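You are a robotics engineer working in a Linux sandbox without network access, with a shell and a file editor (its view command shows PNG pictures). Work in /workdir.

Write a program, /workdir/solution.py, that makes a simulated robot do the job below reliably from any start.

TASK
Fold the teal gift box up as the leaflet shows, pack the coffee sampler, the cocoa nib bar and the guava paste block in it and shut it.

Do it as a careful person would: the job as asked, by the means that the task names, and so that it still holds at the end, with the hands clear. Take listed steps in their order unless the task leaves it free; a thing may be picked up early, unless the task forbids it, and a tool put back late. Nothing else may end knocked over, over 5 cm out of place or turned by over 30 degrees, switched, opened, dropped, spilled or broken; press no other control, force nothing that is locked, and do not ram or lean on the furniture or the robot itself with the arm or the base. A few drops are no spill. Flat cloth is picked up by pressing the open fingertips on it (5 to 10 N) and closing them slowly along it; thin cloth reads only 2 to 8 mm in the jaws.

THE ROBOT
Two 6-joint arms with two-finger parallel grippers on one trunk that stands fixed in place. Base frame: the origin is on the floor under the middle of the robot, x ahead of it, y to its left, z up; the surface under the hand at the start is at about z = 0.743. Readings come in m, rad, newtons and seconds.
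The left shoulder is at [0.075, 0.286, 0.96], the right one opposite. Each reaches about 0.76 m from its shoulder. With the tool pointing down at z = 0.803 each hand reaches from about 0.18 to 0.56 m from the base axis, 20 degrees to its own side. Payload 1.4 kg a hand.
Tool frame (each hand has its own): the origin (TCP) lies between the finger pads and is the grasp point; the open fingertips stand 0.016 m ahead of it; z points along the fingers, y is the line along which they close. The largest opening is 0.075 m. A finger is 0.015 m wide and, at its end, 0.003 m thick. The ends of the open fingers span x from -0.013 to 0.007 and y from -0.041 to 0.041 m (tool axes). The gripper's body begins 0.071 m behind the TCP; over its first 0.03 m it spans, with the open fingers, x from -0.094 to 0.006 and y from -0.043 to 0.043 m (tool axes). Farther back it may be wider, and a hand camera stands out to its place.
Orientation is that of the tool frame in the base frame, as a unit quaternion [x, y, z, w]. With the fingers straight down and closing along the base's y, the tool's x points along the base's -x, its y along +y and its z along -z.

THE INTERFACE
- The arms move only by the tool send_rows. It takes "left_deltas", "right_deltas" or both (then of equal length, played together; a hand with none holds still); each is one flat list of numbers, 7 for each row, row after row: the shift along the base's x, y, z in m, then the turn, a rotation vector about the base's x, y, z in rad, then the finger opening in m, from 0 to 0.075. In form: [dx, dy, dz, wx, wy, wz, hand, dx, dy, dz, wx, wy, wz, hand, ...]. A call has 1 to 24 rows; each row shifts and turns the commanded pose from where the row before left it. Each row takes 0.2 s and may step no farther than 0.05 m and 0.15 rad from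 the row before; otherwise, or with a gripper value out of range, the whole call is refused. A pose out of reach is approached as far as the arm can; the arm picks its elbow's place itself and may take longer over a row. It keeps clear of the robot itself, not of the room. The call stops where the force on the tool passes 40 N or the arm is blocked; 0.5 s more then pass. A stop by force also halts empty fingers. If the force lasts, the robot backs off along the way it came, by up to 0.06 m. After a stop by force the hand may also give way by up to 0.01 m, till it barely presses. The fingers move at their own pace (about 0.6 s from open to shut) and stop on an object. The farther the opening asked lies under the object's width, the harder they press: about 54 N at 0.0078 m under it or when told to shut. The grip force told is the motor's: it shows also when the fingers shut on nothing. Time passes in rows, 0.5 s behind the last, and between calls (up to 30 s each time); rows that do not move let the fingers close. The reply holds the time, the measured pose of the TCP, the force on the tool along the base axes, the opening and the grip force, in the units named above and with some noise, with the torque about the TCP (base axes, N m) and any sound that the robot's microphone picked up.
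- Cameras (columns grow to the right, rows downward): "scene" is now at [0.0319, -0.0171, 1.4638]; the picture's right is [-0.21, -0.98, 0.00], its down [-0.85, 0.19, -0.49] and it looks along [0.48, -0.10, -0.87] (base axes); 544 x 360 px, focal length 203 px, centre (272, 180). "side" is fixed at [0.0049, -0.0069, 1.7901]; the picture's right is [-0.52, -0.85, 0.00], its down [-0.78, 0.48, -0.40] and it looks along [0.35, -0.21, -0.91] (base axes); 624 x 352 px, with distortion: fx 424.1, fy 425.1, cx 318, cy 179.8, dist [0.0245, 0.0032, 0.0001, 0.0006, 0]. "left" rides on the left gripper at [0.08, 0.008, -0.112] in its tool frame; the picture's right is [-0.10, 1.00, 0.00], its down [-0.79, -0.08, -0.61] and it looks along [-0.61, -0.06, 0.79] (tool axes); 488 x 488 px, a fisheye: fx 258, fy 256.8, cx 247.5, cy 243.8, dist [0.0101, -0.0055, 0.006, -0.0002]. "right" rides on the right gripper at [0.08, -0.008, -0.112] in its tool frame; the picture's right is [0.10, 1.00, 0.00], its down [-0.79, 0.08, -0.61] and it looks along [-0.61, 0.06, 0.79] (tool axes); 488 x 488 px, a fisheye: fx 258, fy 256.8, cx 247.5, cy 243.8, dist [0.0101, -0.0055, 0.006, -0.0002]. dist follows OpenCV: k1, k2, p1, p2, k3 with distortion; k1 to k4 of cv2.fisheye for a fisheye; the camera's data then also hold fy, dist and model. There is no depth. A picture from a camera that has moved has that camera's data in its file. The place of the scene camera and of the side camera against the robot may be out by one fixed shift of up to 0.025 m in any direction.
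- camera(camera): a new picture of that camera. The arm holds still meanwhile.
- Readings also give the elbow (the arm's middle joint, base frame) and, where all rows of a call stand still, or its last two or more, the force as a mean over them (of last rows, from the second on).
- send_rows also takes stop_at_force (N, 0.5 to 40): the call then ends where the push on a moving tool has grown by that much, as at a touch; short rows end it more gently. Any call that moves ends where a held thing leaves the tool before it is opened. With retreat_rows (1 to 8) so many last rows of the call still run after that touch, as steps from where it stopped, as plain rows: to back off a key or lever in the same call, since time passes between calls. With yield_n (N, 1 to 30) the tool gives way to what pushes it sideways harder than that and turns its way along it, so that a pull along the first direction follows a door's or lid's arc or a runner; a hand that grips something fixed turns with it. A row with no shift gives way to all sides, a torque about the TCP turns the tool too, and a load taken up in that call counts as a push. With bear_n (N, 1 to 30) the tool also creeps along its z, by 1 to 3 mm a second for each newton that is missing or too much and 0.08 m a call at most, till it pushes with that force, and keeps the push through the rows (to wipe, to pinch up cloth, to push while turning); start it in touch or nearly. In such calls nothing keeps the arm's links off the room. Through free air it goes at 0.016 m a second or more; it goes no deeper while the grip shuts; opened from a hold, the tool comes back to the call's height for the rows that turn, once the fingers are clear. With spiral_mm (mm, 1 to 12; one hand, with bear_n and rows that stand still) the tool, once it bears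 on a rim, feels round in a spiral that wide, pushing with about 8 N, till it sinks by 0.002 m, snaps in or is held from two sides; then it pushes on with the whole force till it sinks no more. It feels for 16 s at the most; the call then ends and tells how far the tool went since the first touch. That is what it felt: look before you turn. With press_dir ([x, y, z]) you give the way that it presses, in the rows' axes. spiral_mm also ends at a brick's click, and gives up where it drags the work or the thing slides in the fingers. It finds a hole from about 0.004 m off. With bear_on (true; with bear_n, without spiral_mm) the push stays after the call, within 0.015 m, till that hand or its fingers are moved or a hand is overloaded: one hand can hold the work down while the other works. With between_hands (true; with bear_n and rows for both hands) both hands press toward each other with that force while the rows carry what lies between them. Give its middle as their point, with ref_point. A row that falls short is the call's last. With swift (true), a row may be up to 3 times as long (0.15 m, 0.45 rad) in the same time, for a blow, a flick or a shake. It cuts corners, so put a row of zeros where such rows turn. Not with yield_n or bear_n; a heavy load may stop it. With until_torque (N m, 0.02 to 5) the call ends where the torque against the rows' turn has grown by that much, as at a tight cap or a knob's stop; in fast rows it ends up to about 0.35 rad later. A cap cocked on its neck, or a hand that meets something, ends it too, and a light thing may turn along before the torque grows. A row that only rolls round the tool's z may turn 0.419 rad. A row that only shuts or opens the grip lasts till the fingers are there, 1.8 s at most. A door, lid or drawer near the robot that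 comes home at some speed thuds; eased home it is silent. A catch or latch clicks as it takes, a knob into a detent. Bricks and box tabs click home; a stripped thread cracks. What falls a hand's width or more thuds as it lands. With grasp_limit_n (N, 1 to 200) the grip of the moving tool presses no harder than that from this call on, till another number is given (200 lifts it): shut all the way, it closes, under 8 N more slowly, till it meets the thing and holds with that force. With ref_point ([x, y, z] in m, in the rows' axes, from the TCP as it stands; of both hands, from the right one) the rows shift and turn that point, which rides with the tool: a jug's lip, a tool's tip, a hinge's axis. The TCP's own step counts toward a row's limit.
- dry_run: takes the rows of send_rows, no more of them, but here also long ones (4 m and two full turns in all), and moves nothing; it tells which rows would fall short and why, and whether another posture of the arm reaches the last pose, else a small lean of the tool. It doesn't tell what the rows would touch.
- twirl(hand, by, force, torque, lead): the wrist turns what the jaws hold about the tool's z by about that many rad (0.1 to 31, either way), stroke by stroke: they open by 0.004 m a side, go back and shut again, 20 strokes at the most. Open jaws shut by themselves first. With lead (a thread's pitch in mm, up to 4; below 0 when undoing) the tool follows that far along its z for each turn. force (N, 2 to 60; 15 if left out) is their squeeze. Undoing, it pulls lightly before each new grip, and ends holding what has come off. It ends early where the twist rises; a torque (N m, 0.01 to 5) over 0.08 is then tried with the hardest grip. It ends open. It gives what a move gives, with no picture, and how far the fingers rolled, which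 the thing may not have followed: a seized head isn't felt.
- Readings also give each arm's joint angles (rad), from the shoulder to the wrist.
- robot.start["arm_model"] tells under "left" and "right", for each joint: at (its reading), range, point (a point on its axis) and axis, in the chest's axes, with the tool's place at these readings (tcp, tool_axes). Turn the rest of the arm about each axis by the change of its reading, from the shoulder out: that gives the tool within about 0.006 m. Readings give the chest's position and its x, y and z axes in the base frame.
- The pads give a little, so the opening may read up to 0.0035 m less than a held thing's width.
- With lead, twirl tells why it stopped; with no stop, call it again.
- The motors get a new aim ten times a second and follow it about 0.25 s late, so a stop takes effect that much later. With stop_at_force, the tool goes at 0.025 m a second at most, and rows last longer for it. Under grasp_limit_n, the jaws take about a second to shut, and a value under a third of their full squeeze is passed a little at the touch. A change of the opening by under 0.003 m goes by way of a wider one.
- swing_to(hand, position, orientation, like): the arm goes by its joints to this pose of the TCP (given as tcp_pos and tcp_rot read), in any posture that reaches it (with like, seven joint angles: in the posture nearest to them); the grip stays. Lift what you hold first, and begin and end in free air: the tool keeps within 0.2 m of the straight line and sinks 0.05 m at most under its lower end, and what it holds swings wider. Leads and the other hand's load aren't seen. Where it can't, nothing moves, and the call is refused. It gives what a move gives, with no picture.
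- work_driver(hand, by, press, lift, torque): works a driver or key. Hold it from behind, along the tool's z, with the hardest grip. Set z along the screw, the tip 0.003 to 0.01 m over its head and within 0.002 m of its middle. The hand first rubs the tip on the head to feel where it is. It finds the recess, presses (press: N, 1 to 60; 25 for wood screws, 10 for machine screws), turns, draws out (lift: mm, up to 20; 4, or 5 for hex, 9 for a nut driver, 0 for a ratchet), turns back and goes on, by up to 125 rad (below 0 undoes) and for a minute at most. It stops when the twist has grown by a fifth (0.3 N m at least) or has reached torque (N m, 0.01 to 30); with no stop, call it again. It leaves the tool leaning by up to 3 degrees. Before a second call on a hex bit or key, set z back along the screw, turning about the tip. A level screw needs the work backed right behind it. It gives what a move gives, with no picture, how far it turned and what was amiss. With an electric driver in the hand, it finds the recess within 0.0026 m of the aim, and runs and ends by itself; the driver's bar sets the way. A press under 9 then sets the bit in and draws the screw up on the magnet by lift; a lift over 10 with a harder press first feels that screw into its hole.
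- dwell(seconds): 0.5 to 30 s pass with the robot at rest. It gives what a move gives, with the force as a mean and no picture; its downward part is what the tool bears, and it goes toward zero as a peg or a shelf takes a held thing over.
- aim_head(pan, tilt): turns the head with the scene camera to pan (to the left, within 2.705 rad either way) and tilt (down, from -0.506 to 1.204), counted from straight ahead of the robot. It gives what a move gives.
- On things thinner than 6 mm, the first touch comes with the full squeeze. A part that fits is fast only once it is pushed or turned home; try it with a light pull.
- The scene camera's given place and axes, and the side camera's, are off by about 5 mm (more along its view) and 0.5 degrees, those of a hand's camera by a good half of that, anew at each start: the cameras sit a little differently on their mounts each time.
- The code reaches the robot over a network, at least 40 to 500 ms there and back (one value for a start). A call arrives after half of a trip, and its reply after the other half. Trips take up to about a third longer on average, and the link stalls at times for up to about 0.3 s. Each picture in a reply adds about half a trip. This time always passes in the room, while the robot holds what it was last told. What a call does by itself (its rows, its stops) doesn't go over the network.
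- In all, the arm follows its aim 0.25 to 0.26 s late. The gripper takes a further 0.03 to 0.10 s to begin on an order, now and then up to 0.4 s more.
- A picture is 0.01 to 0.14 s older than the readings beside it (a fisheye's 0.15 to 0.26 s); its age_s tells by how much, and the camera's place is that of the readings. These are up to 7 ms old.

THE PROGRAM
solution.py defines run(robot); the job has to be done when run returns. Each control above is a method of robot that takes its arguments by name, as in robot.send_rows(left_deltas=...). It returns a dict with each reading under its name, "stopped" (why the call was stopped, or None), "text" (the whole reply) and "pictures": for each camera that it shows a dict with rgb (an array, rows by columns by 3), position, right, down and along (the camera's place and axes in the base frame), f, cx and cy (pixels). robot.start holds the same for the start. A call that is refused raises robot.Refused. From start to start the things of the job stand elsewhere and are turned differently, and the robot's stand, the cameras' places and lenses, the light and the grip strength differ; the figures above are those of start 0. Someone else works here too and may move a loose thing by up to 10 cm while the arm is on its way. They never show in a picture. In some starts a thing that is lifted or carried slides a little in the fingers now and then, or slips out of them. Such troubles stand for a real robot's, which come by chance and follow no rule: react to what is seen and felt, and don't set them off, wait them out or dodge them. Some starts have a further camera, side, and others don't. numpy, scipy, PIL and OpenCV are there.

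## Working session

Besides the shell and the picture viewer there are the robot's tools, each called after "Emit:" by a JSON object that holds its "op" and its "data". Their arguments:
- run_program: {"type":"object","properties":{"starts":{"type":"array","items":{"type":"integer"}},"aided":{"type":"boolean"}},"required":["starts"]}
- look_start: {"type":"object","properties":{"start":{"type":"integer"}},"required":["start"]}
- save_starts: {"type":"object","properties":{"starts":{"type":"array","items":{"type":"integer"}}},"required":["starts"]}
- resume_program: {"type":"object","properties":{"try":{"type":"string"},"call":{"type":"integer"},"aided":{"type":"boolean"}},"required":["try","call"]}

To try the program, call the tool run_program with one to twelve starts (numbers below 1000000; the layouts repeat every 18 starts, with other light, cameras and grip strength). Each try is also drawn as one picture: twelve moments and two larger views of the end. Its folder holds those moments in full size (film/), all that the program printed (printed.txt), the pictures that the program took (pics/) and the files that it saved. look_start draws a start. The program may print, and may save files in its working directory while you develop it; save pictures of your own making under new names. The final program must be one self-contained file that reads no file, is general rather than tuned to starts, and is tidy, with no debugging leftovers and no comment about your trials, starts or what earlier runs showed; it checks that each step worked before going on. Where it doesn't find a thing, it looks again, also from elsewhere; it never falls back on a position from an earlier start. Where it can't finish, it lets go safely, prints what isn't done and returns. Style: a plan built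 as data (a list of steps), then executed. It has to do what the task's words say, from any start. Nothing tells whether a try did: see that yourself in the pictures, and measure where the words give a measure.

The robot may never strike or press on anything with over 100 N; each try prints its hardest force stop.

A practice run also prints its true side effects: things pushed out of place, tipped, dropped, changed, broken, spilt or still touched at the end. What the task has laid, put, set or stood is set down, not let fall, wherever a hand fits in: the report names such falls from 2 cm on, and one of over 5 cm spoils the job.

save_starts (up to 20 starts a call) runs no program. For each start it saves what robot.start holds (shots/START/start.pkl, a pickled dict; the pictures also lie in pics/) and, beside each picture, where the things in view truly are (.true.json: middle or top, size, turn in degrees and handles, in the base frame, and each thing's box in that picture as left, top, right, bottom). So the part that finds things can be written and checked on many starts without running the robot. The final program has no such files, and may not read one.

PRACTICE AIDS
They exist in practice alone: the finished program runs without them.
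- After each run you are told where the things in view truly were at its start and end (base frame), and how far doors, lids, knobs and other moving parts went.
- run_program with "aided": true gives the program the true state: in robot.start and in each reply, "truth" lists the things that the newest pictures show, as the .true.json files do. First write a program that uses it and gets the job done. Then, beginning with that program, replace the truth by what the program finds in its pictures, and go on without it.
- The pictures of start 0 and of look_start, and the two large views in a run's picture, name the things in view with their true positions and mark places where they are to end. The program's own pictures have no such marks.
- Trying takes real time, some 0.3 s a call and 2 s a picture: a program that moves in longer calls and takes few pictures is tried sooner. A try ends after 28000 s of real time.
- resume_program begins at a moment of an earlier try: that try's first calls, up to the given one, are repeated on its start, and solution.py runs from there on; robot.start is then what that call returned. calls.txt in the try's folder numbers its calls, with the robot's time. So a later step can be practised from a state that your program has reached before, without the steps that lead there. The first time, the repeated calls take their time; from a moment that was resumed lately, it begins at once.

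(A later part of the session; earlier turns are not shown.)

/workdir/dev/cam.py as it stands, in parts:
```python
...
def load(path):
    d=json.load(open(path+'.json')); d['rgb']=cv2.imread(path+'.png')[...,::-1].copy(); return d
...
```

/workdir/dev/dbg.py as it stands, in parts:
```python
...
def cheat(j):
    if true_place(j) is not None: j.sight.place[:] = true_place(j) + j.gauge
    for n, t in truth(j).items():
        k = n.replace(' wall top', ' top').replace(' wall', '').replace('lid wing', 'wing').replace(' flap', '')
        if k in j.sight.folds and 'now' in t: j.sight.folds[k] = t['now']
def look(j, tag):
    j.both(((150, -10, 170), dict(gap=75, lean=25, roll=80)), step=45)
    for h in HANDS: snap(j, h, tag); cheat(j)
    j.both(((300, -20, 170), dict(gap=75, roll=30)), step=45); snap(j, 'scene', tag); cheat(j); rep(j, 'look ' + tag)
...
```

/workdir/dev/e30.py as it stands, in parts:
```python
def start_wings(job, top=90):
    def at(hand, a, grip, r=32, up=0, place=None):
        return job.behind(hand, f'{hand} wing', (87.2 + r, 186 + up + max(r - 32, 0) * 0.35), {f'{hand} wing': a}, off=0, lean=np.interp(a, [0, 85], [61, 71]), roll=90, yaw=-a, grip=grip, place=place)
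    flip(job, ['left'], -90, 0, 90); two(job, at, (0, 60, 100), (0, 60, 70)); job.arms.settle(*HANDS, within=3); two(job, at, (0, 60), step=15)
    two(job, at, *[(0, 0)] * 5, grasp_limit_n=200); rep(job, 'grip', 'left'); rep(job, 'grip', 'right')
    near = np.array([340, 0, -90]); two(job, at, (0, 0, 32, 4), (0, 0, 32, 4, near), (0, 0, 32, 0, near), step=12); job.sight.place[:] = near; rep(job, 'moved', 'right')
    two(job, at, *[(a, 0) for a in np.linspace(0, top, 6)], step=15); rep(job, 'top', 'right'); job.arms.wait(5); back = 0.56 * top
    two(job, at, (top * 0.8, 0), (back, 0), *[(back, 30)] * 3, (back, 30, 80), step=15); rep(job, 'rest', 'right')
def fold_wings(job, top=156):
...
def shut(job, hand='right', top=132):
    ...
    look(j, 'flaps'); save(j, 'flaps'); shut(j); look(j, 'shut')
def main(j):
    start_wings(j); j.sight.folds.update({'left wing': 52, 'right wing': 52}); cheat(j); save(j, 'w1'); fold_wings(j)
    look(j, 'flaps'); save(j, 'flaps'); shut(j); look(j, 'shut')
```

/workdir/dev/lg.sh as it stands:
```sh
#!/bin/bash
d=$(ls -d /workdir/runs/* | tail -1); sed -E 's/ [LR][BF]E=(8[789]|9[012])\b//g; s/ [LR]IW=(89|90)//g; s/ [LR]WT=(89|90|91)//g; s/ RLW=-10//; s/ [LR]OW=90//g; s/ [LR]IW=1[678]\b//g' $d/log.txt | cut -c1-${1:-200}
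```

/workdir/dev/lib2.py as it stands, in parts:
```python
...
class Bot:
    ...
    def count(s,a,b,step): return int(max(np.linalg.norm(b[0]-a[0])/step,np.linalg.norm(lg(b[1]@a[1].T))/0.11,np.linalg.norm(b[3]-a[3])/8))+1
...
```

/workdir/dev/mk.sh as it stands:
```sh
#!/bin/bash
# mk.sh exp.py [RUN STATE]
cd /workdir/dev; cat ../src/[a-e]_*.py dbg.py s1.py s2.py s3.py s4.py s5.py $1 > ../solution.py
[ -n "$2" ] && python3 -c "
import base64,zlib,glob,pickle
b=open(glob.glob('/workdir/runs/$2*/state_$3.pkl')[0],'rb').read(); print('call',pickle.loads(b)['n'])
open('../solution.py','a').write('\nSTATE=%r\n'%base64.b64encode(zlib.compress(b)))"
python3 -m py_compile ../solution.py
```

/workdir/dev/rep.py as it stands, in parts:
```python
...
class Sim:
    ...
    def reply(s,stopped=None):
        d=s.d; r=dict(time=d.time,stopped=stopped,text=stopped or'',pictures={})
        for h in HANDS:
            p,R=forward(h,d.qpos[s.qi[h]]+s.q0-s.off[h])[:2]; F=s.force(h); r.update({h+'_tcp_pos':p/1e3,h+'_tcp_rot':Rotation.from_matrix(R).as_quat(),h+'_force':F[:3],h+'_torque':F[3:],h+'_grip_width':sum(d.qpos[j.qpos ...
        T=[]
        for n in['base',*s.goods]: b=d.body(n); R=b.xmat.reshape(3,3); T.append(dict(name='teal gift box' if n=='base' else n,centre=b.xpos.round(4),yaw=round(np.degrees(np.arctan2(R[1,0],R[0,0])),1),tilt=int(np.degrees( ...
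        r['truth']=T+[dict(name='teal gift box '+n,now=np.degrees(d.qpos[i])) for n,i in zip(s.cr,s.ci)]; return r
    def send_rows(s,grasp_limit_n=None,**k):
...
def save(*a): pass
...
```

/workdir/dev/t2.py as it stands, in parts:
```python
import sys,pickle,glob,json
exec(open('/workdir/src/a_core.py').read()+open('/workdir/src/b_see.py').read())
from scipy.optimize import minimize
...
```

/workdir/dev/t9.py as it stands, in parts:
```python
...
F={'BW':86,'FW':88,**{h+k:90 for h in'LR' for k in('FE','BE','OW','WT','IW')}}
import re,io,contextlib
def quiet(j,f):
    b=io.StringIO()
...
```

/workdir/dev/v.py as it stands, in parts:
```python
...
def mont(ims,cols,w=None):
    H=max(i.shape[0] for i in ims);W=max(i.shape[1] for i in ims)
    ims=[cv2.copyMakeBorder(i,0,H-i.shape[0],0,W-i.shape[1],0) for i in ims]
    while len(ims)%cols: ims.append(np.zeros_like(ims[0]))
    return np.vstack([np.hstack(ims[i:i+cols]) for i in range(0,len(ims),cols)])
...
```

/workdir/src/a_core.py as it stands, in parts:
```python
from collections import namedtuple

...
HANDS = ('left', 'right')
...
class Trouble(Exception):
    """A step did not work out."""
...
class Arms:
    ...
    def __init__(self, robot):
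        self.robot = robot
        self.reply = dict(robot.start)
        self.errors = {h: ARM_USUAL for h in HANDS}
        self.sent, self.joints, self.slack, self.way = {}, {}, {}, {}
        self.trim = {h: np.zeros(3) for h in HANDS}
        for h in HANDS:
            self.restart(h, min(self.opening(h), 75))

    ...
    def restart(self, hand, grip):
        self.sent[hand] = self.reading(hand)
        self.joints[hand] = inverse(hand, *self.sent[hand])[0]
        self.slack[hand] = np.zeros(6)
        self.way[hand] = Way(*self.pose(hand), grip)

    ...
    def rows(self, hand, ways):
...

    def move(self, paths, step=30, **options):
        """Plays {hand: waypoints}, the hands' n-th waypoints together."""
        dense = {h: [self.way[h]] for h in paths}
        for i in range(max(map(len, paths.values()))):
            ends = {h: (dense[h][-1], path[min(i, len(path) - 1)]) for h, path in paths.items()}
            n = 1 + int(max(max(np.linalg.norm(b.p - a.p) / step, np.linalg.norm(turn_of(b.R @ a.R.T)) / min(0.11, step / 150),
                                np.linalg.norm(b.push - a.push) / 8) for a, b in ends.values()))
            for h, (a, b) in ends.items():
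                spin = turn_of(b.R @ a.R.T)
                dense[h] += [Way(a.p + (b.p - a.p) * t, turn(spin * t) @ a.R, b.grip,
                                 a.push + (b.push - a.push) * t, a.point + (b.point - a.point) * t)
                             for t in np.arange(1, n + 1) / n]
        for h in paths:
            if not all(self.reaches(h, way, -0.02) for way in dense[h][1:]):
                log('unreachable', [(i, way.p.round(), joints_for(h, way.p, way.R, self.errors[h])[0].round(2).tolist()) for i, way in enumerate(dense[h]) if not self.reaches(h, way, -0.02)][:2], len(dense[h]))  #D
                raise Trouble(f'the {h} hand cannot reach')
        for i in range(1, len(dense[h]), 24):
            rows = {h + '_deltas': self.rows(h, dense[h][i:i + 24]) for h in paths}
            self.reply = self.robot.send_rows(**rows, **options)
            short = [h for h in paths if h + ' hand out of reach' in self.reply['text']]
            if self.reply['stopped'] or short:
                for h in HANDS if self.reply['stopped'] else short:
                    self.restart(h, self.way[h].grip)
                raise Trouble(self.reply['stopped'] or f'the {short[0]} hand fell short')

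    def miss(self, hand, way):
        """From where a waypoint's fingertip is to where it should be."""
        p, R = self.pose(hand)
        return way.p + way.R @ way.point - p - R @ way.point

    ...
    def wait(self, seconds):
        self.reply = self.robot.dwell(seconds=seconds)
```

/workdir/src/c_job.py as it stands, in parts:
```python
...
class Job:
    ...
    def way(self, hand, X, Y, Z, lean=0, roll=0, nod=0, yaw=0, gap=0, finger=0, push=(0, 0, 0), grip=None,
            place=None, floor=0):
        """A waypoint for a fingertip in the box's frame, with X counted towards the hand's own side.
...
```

```bash
cd /workdir/dev; python3 - <<'EOF'
s=open('e30.py').read()
s=s.replace("lean=71, roll=90, yaw=-a","lean=np.interp(a, [0, 85], [61, 71]), roll=90, yaw=-a")
s=s[:s.index('def main')]+'''def main(j):
    start_wings(j); j.sight.folds.update({'left wing': 52, 'right wing': 52}); cheat(j); save(j, 'w1'); fold_wings(j)
    look(j, 'flaps'); save(j, 'flaps'); shut(j); look(j, 'shut')
'''
open('e30.py','w').write(s)
EOF
./mk.sh e30.py 057 tuck
```

```text
call 379
```

Emit:
{"op": "resume_program", "data": {"try": "057_start4", "call": 379, "aided": true}}

```text
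start 4: the program ran to its end; ended at 1091 s after 42 calls; force stops 0; side effects: giftbox lid is still touched; giftbox flap is still touched; giftbox front is still touched; picture: runs/058_start4/film.png
truly, at the start (base frame, m): teal gift box middle [0.388, -0.04, 0.744], turned -82.0 degrees; coffee sampler middle [0.506, 0.228, 0.753], turned -143.0 degrees; teal gift box inside top [0.392, -0.039, 0.746], turned -82.0 degrees; cocoa nib bar middle [0.626, 0.323, 0.751], turned -95.0 degrees; guava paste block middle [0.291, -0.434, 0.751], turned -54.0 degrees; teal gift box right front ear middle [0.313, -0.174, 0.744], turned to -0.0 degrees (shut 90.0, open 0.0); teal gift box front wall middle [0.295, -0.052, 0.744], turned to 0.0 degrees (shut 90.0, open 0.0); teal gift box right outer wall middle [0.406, -0.169, 0.744], turned to -0.0 degrees (shut 90.0, open 0.0); teal gift box right wall top middle [0.411, -0.205, 0.744], turned to 0.0 degrees (shut 90.0, open 0.0); teal gift box right inner wall middle [0.416, -0.24, 0.744], turned to 0.0 degrees (shut 90.0, open 0.0); teal gift box right back ear middle [0.497, -0.148, 0.744], turned to 0.0 degrees (shut 90.0, open 0.0); teal gift box left front ear middle [0.28, 0.069, 0.744], turned to -0.0 degrees (shut 90.0, open 0.0); teal gift box back wall middle [0.482, -0.026, 0.744], turned to -0.0 degrees (shut 90.0, open 0.0); teal gift box left outer wall middle [0.37, 0.09, 0.745], turned to 0.0 degrees (shut 90.0, open 0.0); teal gift box left wall top middle [0.365, 0.126, 0.745], turned to 0.0 degrees (shut 90.0, open 0.0); teal gift box left back ear middle [0.463, 0.095, 0.744], turned to 0.0 degrees (shut 90.0, open 0.0)
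truly, at the end (base frame, m): teal gift box middle [0.36, -0.005, 0.745], turned -93.0 degrees; coffee sampler middle [0.364, 0.045, 0.756], turned -92.0 degrees; teal gift box inside top [0.364, -0.006, 0.746], turned -93.0 degrees; cocoa nib bar middle [0.356, -0.002, 0.754], turned -97.0 degrees; guava paste block middle [0.358, -0.059, 0.755], turned -98.0 degrees; teal gift box tuck flap middle [0.385, -0.007, 0.902], turned to 140.1 degrees (shut 90.0, open 0.0); teal gift box front wall middle [0.299, -0.002, 0.777], turned to 91.2 degrees (shut 90.0, open 0.0); teal gift box lid middle [0.41, -0.008, 0.869], turned to 8.7 degrees (shut 90.0, open 0.0); teal gift box right lid wing middle [0.381, -0.092, 0.865], turned to 93.2 degrees (shut 90.0, open 0.0); teal gift box left inner wall middle [0.365, 0.086, 0.778], turned to 90.5 degrees (shut 90.0, open 0.0); teal gift box left outer wall middle [0.365, 0.093, 0.777], turned to 89.6 degrees (shut 90.0, open 0.0); teal gift box left wall top middle [0.365, 0.09, 0.81], turned to 88.9 degrees (shut 90.0, open 0.0); teal gift box left lid wing middle [0.39, 0.079, 0.865], turned to 93.3 degrees (shut 90.0, open 0.0); teal gift box right wall top middle [0.355, -0.1, 0.81], turned to 89.3 degrees (shut 90.0, open 0.0); teal gift box back wall middle [0.421, -0.009, 0.777], turned to 91.2 degrees (shut 90.0, open 0.0); teal gift box right inner wall middle [0.355, -0.097, 0.778], turned to 90.1 degrees (shut 90.0, open 0.0)
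truly, parts that move: teal gift box right front ear turns from 90 (shut) to 0 (open) degrees: -0 at the start, -0 to -0 on the way, -0 at the end; teal gift box front wall turns from 90 (shut) to 0 (open) degrees: 0 at the start, 0 to 91.2 on the way, 91.2 at the end; teal gift box right outer wall turns from 90 (shut) to 0 (open) degrees: -0 at the start, -0 to 89.6 on the way, 89.6 at the end; teal gift box right wall top turns from 90 (shut) to 0 (open) degrees: 0 at the start, 0 to 89.4 on the way, 89.3 at the end; teal gift box right inner wall turns from 90 (shut) to 0 (open) degrees: 0 at the start, 0 to 90.1 on the way, 90.1 at the end; teal gift box right back ear turns from 90 (shut) to 0 (open) degrees: 0 at the start, 0 to 0 on the way, 0 at the end; teal gift box left front ear turns from 90 (shut) to 0 (open) degrees: -0 at the start, -0 to -0 on the way, -0 at the end; teal gift box back wall turns from 90 (shut) to 0 (open) degrees: -0 at the start, -0 to 91.2 on the way, 91.2 at the end
```

```bash
cd /workdir/dev; ./lg.sh
```

```text
385 grip l[119  71 126] g2 F[-2  6  0] box[428  -8 -94] BW=84 lid=5 TF=78
385 grip r[118  71 127] g2 F[1 2 0] box[428  -8 -94] BW=84 lid=5 TF=78
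386 moved r[119  71 127] g2 F[1 2 2] box[345  -2 -90] BW=84 lid=5 TF=78
387 top r[ 84  39 127] g2 F[ 3  1 -2] box[356  -5 -89] tilt1 z0.746 BW=85 LLW=87 lid=10 RLW=90 TF=78
389 rest r[135  13 151] g30 F[-1  2  1] box[352  -4 -89] FW=91 LLW=50 RLW=52 TF=78
== state w1 at call 389 t=1014
396 a66 r[107  35 135] g60 F[ 5  8 -4] box[353  -4 -89] BW=87 LLW=63 RLW=62 TF=78
397 a82 r[ 96  32 135] g60 F[ 4  4 -2] box[353  -4 -89] BW=87 LLW=79 RLW=78 TF=78
398 a98 r[ 85  34 135] g56 F[ 3  4 -3] box[354  -4 -89] BW=87 LLW=94 RLW=93 TF=78
399 a112 r[ 77  37 135] g50 F[ 2  1 -3] box[355  -4 -89] BW=87 LLW=108 RLW=106 TF=78
400 set r[ 67  43 135] g32 F[ 2 -1 -2] box[359  -4 -89] BW=86 LLW=123 RLW=123 TF=78
402 top l[ 55  57 135] g17 F[-1  2  2] box[357  -5 -88] BW=86 LLW=156 RLW=156 TF=78
402 top r[ 55  58 135] g17 F[ 2 -2  3] box[357  -5 -88] BW=86 LLW=156 RLW=156 TF=78
404 rest r[171  39 137] g58 F[-5 -5  2] box[359  -3 -89] BW=86 LLW=94 RLW=93 TF=77
410 look flaps  box[359  -3 -89] FW=91 LLW=94 RLW=93 TF=77
== state flaps at call 410 t=1069
415 bent r[ 16  41 163] g32 F[-1  2  6] box[364  -5 -91] BW=86 FW=91 LLW=93 lid=4 RLW=93 TF=134
416 pinched r[ 15  49 160] g28 F[  5 -13   0] box[364  -5 -92] BW=86 FW=91 LLW=93 RLW=93 TF=142
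417 lid15 [-13.   2.   2.] r[ 12  31 156] g30 F[0 4 0] box[362  -5 -92] BW=87 FW=91 LLW=93 lid=6 RLW=93 TF=140
  !418 t=1088 stopped in row 5 (right hand): the held thing left the tool; the commanded pose is now the measured one
EXC Trouble('stopped in row 5 (right hand): the held thing left the tool; the commanded pose is now the measured one') ['main:1008', 'shut:996', 'both:991', 'go:495', 'move:228']
418 exc l[ 31 -68  24] g0 F[ 0 -1  0] box[360  -5 -93] BW=91 FW=91 LLW=93 lid=9 RLW=93 TF=140
   other finger [ 31.5 -68.3  23.6]
419 exc r[ 13  13 151] g30 F[ 3 -4  0] box[360  -5 -93] BW=91 FW=91 LLW=93 lid=9 RLW=93 TF=140
   other finger [ 14.2  42.7 155.5]
end t= 1087.8
```

```bash
cd /workdir/dev; python3 - <<'EOF'
p='/workdir/src/a_core.py'; s=open(p).read()
a=s.index("        for i in range(1, len(dense[h]), 24):"); b=s.index("    def miss(self")
s=s[:a]+'''        dense = {h: ways[1:] for h, ways in dense.items()}
        while dense[h]:
            self.reply = self.robot.send_rows(**{h + '_deltas': self.rows(h, dense[h][:24]) for h in dense}, **options)
            self.heard += self.reply['text'].count('click')
            stop, done = self.reply['stopped'], 24
            short = [h for h in dense if h + ' hand out of reach' in self.reply['text']]
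            if stop or short:
                dense = {**{h: [self.way[h]] * len(dense[[*dense][0]]) for h in HANDS}, **dense}
                for h in HANDS if stop else short:
                    self.restart(h, self.way[h].grip)
                if short or carrying or 'left the tool' not in stop:
                    raise Trouble(stop or f'the {short[0]} hand fell short')
                done = int(re.search(r'row (\\d+)', self.reply['text'])[1])
            dense = {h: ways[done:] for h, ways in dense.items()}

'''+s[b:]
s=s.replace("def move(self, paths, step=30, **options):","def move(self, paths, step=30, carrying=False, **options):").replace("from collections import namedtuple","import re\nfrom collections import namedtuple")
s=s.replace("        self.trim = {h: np.zeros(3) for h in HANDS}\n","        self.trim = {h: np.zeros(3) for h in HANDS}\n        self.heard = 0\n")
open(p,'w').write(s)
s=open('e30.py').read()
s=s[:s.index('def main')]+'''def main(j):
    shut(j); look(j, 'shut'); j.arms.wait(20); look(j, 'end')
'''
open('e30.py','w').write(s)
EOF
./mk.sh e30.py 058 flaps
```

```text
call 410
```

Emit:
{"op": "resume_program", "data": {"try": "058_start4", "call": 410, "aided": true}}

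```text
start 4: the program ran to its end; ended at 1156 s after 28 calls; force stops 0; side effects: none; picture: runs/059_start4/film.png
truly, at the start (base frame, m): teal gift box middle [0.388, -0.04, 0.744], turned -82.0 degrees; coffee sampler middle [0.506, 0.228, 0.753], turned -143.0 degrees; teal gift box inside top [0.392, -0.039, 0.746], turned -82.0 degrees; cocoa nib bar middle [0.626, 0.323, 0.751], turned -95.0 degrees; guava paste block middle [0.291, -0.434, 0.751], turned -54.0 degrees; teal gift box right front ear middle [0.313, -0.174, 0.744], turned to -0.0 degrees (shut 90.0, open 0.0); teal gift box front wall middle [0.295, -0.052, 0.744], turned to 0.0 degrees (shut 90.0, open 0.0); teal gift box right outer wall middle [0.406, -0.169, 0.744], turned to -0.0 degrees (shut 90.0, open 0.0); teal gift box right wall top middle [0.411, -0.205, 0.744], turned to 0.0 degrees (shut 90.0, open 0.0); teal gift box right inner wall middle [0.416, -0.24, 0.744], turned to 0.0 degrees (shut 90.0, open 0.0); teal gift box right back ear middle [0.497, -0.148, 0.744], turned to 0.0 degrees (shut 90.0, open 0.0); teal gift box left front ear middle [0.28, 0.069, 0.744], turned to -0.0 degrees (shut 90.0, open 0.0); teal gift box back wall middle [0.482, -0.026, 0.744], turned to -0.0 degrees (shut 90.0, open 0.0); teal gift box left outer wall middle [0.37, 0.09, 0.745], turned to 0.0 degrees (shut 90.0, open 0.0); teal gift box left wall top middle [0.365, 0.126, 0.745], turned to 0.0 degrees (shut 90.0, open 0.0); teal gift box left back ear middle [0.463, 0.095, 0.744], turned to 0.0 degrees (shut 90.0, open 0.0)
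truly, at the end (base frame, m): teal gift box middle [0.347, -0.011, 0.744], turned -102.0 degrees; coffee sampler middle [0.36, 0.04, 0.756], turned -101.0 degrees; teal gift box inside top [0.351, -0.012, 0.746], turned -102.0 degrees; cocoa nib bar middle [0.346, -0.007, 0.754], turned -106.0 degrees; guava paste block middle [0.337, -0.066, 0.754], turned -107.0 degrees; teal gift box right wall top middle [0.327, -0.104, 0.81], turned to 89.2 degrees (shut 90.0, open 0.0); teal gift box left wall top middle [0.367, 0.082, 0.81], turned to 88.8 degrees (shut 90.0, open 0.0); teal gift box right outer wall middle [0.326, -0.107, 0.777], turned to 89.6 degrees (shut 90.0, open 0.0); teal gift box left outer wall middle [0.368, 0.085, 0.777], turned to 89.6 degrees (shut 90.0, open 0.0); teal gift box right inner wall middle [0.327, -0.1, 0.778], turned to 90.1 degrees (shut 90.0, open 0.0); teal gift box left inner wall middle [0.366, 0.078, 0.778], turned to 90.6 degrees (shut 90.0, open 0.0); teal gift box right lid wing middle [0.329, -0.095, 0.784], turned to 93.1 degrees (shut 90.0, open 0.0); teal gift box left lid wing middle [0.365, 0.072, 0.784], turned to 93.2 degrees (shut 90.0, open 0.0); teal gift box lid middle [0.347, -0.011, 0.808], turned to 90.3 degrees (shut 90.0, open 0.0); teal gift box tuck flap middle [0.29, 0.001, 0.777], turned to 91.9 degrees (shut 90.0, open 0.0); teal gift box front wall middle [0.286, 0.002, 0.777], turned to 89.3 degrees (shut 90.0, open 0.0)
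truly, parts that move: teal gift box right front ear turns from 90 (shut) to 0 (open) degrees: -0 at the start, -0 to -0 on the way, -0 at the end; teal gift box front wall turns from 90 (shut) to 0 (open) degrees: 0 at the start, 0 to 91.2 on the way, 89.3 at the end; teal gift box right outer wall turns from 90 (shut) to 0 (open) degrees: -0 at the start, -0 to 89.6 on the way, 89.6 at the end; teal gift box right wall top turns from 90 (shut) to 0 (open) degrees: 0 at the start, 0 to 89.4 on the way, 89.2 at the end; teal gift box right inner wall turns from 90 (shut) to 0 (open) degrees: 0 at the start, 0 to 90.1 on the way, 90.1 at the end; teal gift box right back ear turns from 90 (shut) to 0 (open) degrees: 0 at the start, 0 to 89.6 on the way, 89.6 at the end; teal gift box left front ear turns from 90 (shut) to 0 (open) degrees: -0 at the start, -0 to -0 on the way, -0 at the end; teal gift box back wall turns from 90 (shut) to 0 (open) degrees: -0 at the start, -0 to 91.2 on the way, 91.2 at the end
```

```bash
cd /workdir/dev; ./lg.sh
```

```text
415 bent r[ 15  41 161] g32 F[ 3 -9  3] box[364  -5 -91] BW=86 FW=91 LLW=93 lid=3 RLW=93 TF=135
416 pinched r[ 15  50 159] g27 F[-1  3  4] box[363  -5 -92] BW=86 FW=91 LLW=93 RLW=93 TF=144
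417 lid15 [-14.   3.   3.] r[ 13  32 155] g29 F[1 0 0] box[363  -5 -92] BW=88 FW=91 LLW=93 lid=6 RLW=93 TF=142
418 lid30 [-11.   3.  -6.] r[ 14   7 148] g29 F[2 2 1] box[359  -7 -94] BW=91 FW=91 LLW=93 lid=13 RLW=93 TF=143
419 lid45 [-14.  -1. -13.] r[  9  -9 134] g33 F[0 3 0] box[359  -6 -94] BW=91 FW=91 LLW=93 lid=23 RLW=93 TF=141
420 lid60 [-14.  -7. -11.] r[  4 -20 106] g34 F[1 1 6] box[360  -6 -94] BW=91 FW=91 LLW=93 lid=40 RLW=93 TF=146
421 lid72 [-12.  -6. -14.] r[  4 -24  89] g29 F[-2  3  1] box[360  -6 -94] FW=91 LLW=93 lid=56 RLW=93 TF=150
  !423 t=1098 stopped in row 3 (right hand): the held thing left the tool; the commanded pose is now the measured one
423 eased r[  5 -32  97] g28 F[ 2 -1  3] box[ 352   -8 -101] FW=91 LLW=93 lid=52 RLW=93 TF=151
424 off r[  7 -21  93] g60 F[ 2 -3  5] box[ 349  -10 -102] FW=90 LIW=91 LLW=93 lid=71 RLW=93 TF=103
425 pressed r[ 17 -38  61] g60 F[ 9 -8 32] box[ 346  -12 -102] FW=89 LIW=91 LLW=93 lid=91 RLW=93 TF=97
427 shut r[ 16 -68 121] g60 F[ 0 -1 -4] box[ 347  -11 -102] BW=91 FW=89 LLW=93 lid=90 RLW=93 TF=92
432 look shut  box[ 347  -11 -102] FW=89 LIW=91 LLW=93 lid=90 RLW=93 TF=92
438 look end  box[ 347  -11 -102] FW=89 LIW=91 LLW=93 lid=90 RLW=93 TF=92
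end t= 1155.3
```

View /workdir/runs/059_start4/film.png

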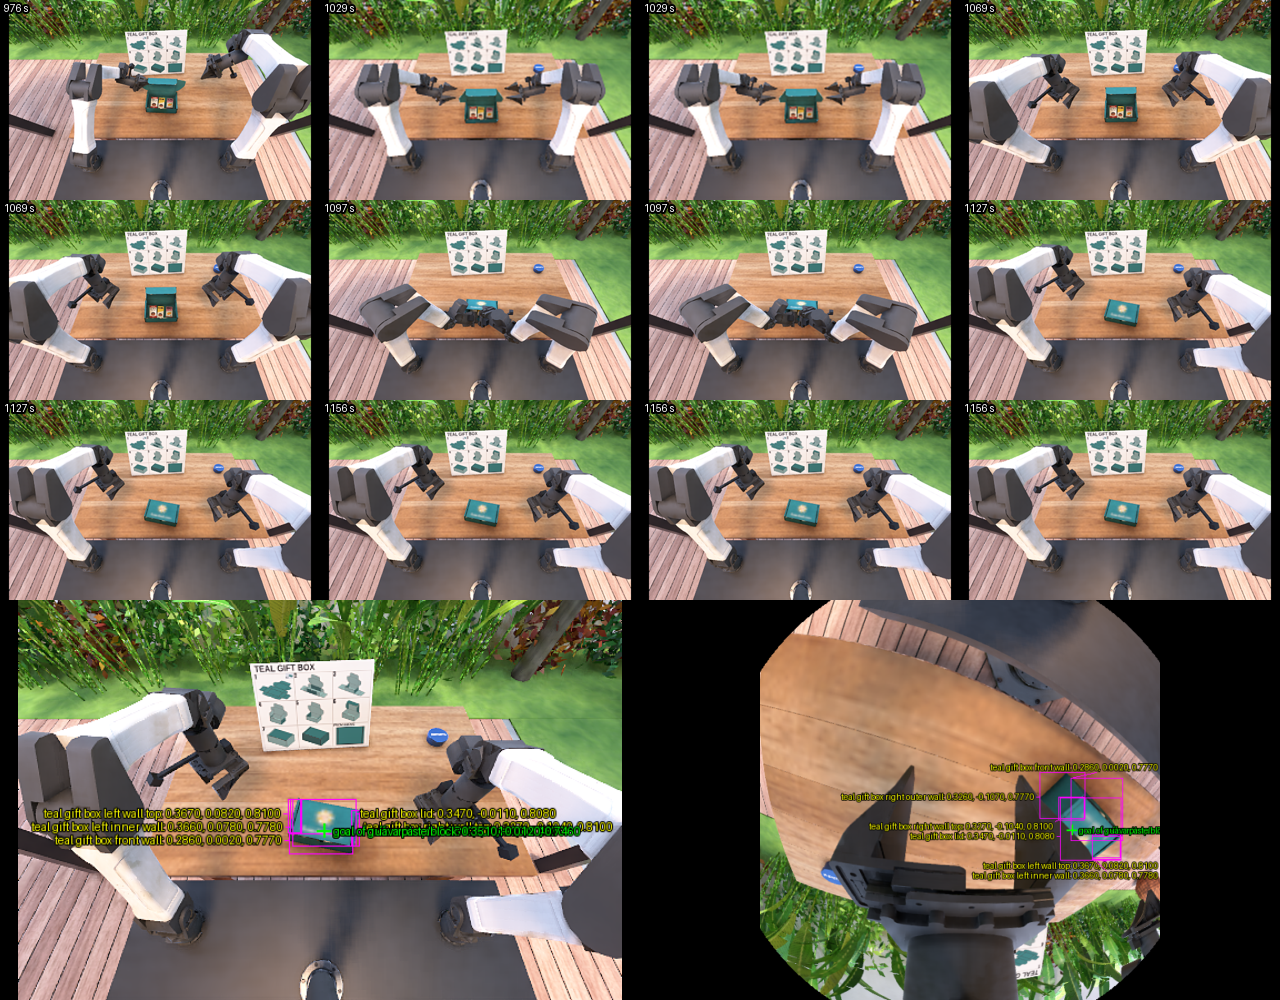

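```bash
cd /workdir; cat dev/v.py; ls runs/0[345]*/shot*.pkl | awk -F/ '{print $2}' | uniq -c | tr '\n' ' '; echo; ls runs/0[345]*/shot*.pkl | sed 's/.*shot[0-9]*_//; s/_[a-z]*.pkl//' | sort | uniq -c | tr '\n' ' '; for r in 035 036 041 042 045; do echo; echo == $r; grep -v ^STATE runs/$r*/solution.py | tail -4 | cut -c1-220; done
```

```text
import sys,glob,pickle,cv2,numpy as np
def lastrun(): return sorted(glob.glob('/workdir/runs/*'),key=lambda p:int(p.split('/')[-1].split('_')[0]))[-1]
def mont(ims,cols,w=None):
    H=max(i.shape[0] for i in ims);W=max(i.shape[1] for i in ims)
    ims=[cv2.copyMakeBorder(i,0,H-i.shape[0],0,W-i.shape[1],0) for i in ims]
    while len(ims)%cols: ims.append(np.zeros_like(ims[0]))
    return np.vstack([np.hstack(ims[i:i+cols]) for i in range(0,len(ims),cols)])
if __name__=='__main__':
    d=lastrun() if sys.argv[1]=='-' else glob.glob('/workdir/runs/'+sys.argv[1]+'*')[0]
    fs=sorted(glob.glob(d+'/shot*.pkl')); cols=int(sys.argv[2]); sc=float(sys.argv[3])
    sel=sys.argv[4:]
    if sel:
        out=[]
        for a in sel:
            if a[0].isdigit():
                lo,hi=(a.split('-')+[a])[:2]; out+=[f for f in fs if int(lo)<=int(f.split('shot')[-1][:3])<=int(hi)]
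            else: out+=[f for f in fs if a in f.split('/')[-1]]
        fs=out
    ims=[]
    for f in fs:
        r=pickle.load(open(f,'rb')); n,c=list(r['pictures'].items())[0]; im=c['rgb']
        if n in('left','right'): im=im[:400]
        im=(255*(im/255.)**0.8).astype(np.uint8)
        k=sc*488/im.shape[1]
        im=cv2.resize(im,None,fx=k,fy=k,interpolation=cv2.INTER_CUBIC if k>1 else cv2.INTER_AREA)
        cv2.putText(im,f.split('/')[-1][4:-4],(3,14),0,0.5,(255,255,0),1); ims.append(im)
    cv2.imwrite('/workdir/pics/a.png',mont(ims,cols)[...,::-1])
      2 030_start4       7 031_start4       4 032_start4       6 033_start4       7 034_start4       3 035_start4       3 036_start4       3 037_start4      18 038_start4       9 039_start4       9 040_start4      15 041_start4       6 042_start4      12 043_start4      12 044_start4       6 045_start4       3 046_start4       3 047_start4       3 048_start4       3 049_start4      18 050_start4       6 051_start4       3 052_start4       3 053_start4       6 054_start4       9 055_start4      10 057_start4       6 058_start4       7 059_start4 
      2 45       2 60       1 64       1 70       3 76       1 85      12 b1       3 b2       6 bw       9 clicked       3 ears       6 earsl       6 earsr       3 end      63 exc       6 f1       9 flaps       8 fw       1 goods       1 half       2 in      12 out       8 over       6 packed       9 rolled       3 rolll       9 rollr       3 shut       3 tuck       1 under 
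== 035
        roll(j, h); cheat(j); save(j, 'roll' + h[0]); snap(j, 'scene', 'roll')
def main(j):
    sides(j); fw(j); bw(j); ears2(j); rolls(j)


== 036
    for k in range(2):
        drag(j, np.array([312, 0, -90])); cheat(j); rep(j, 'dragged', 'right')
    save(j, 'dragged'); away(j, 'right'); ratchet(j); cheat(j); save(j, 'ratchet')


== 041
def b3(j): back_wall(j); look(j, 'bw'); save(j, 'bw')
def main(j):
    cheat(j); b1(j); f1(j); f2(j); b3(j)


== 042
        ears(j, h); look(j, 'ears' + h[0]); save(j, 'ears' + h[0])
def main(j):
    b3(j); ears2(j)


== 045
    for h in ('right', 'left'): ears(j, h)
    look(j, 'ears'); save(j, 'ears')
    square(j); save(j, 'sq'); roll(j, 'right'); save(j, 'rollr'); let_go(j, 'left'); roll(j, 'left'); let_go(j, 'left'); let_go(j, 'right'); look(j, 'rolled'); save(j, 'rolled')
```

```bash
cd /workdir/dev; python3 - <<'EOF'
import glob,pickle,cv2,numpy as np
from v import mont
ims=[]
for pat in ('041*/shot*_out_','041*/shot*_f1_','042*/shot*_bw_','045*/shot*_ears_','055*/shot*_clicked_','058*/shot*_flaps_'):
    for c in ('left','right','scene'):
        f=sorted(glob.glob('/workdir/runs/'+pat+c+'.pkl'))[0]; im=pickle.load(open(f,'rb'))['pictures'][c]['rgb']
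        if c=='scene': im=cv2.resize(im[70:220,170:375],(488,357),interpolation=cv2.INTER_CUBIC)
        else: im=im[:357]
        ims.append((255*(im/255.)**0.8).astype(np.uint8))
cv2.imwrite('/workdir/pics/a.png',mont(ims[:9],3)[...,::-1]); cv2.imwrite('/workdir/pics/b.png',mont(ims[9:],3)[...,::-1])
EOF
```

```text
(no output)
```

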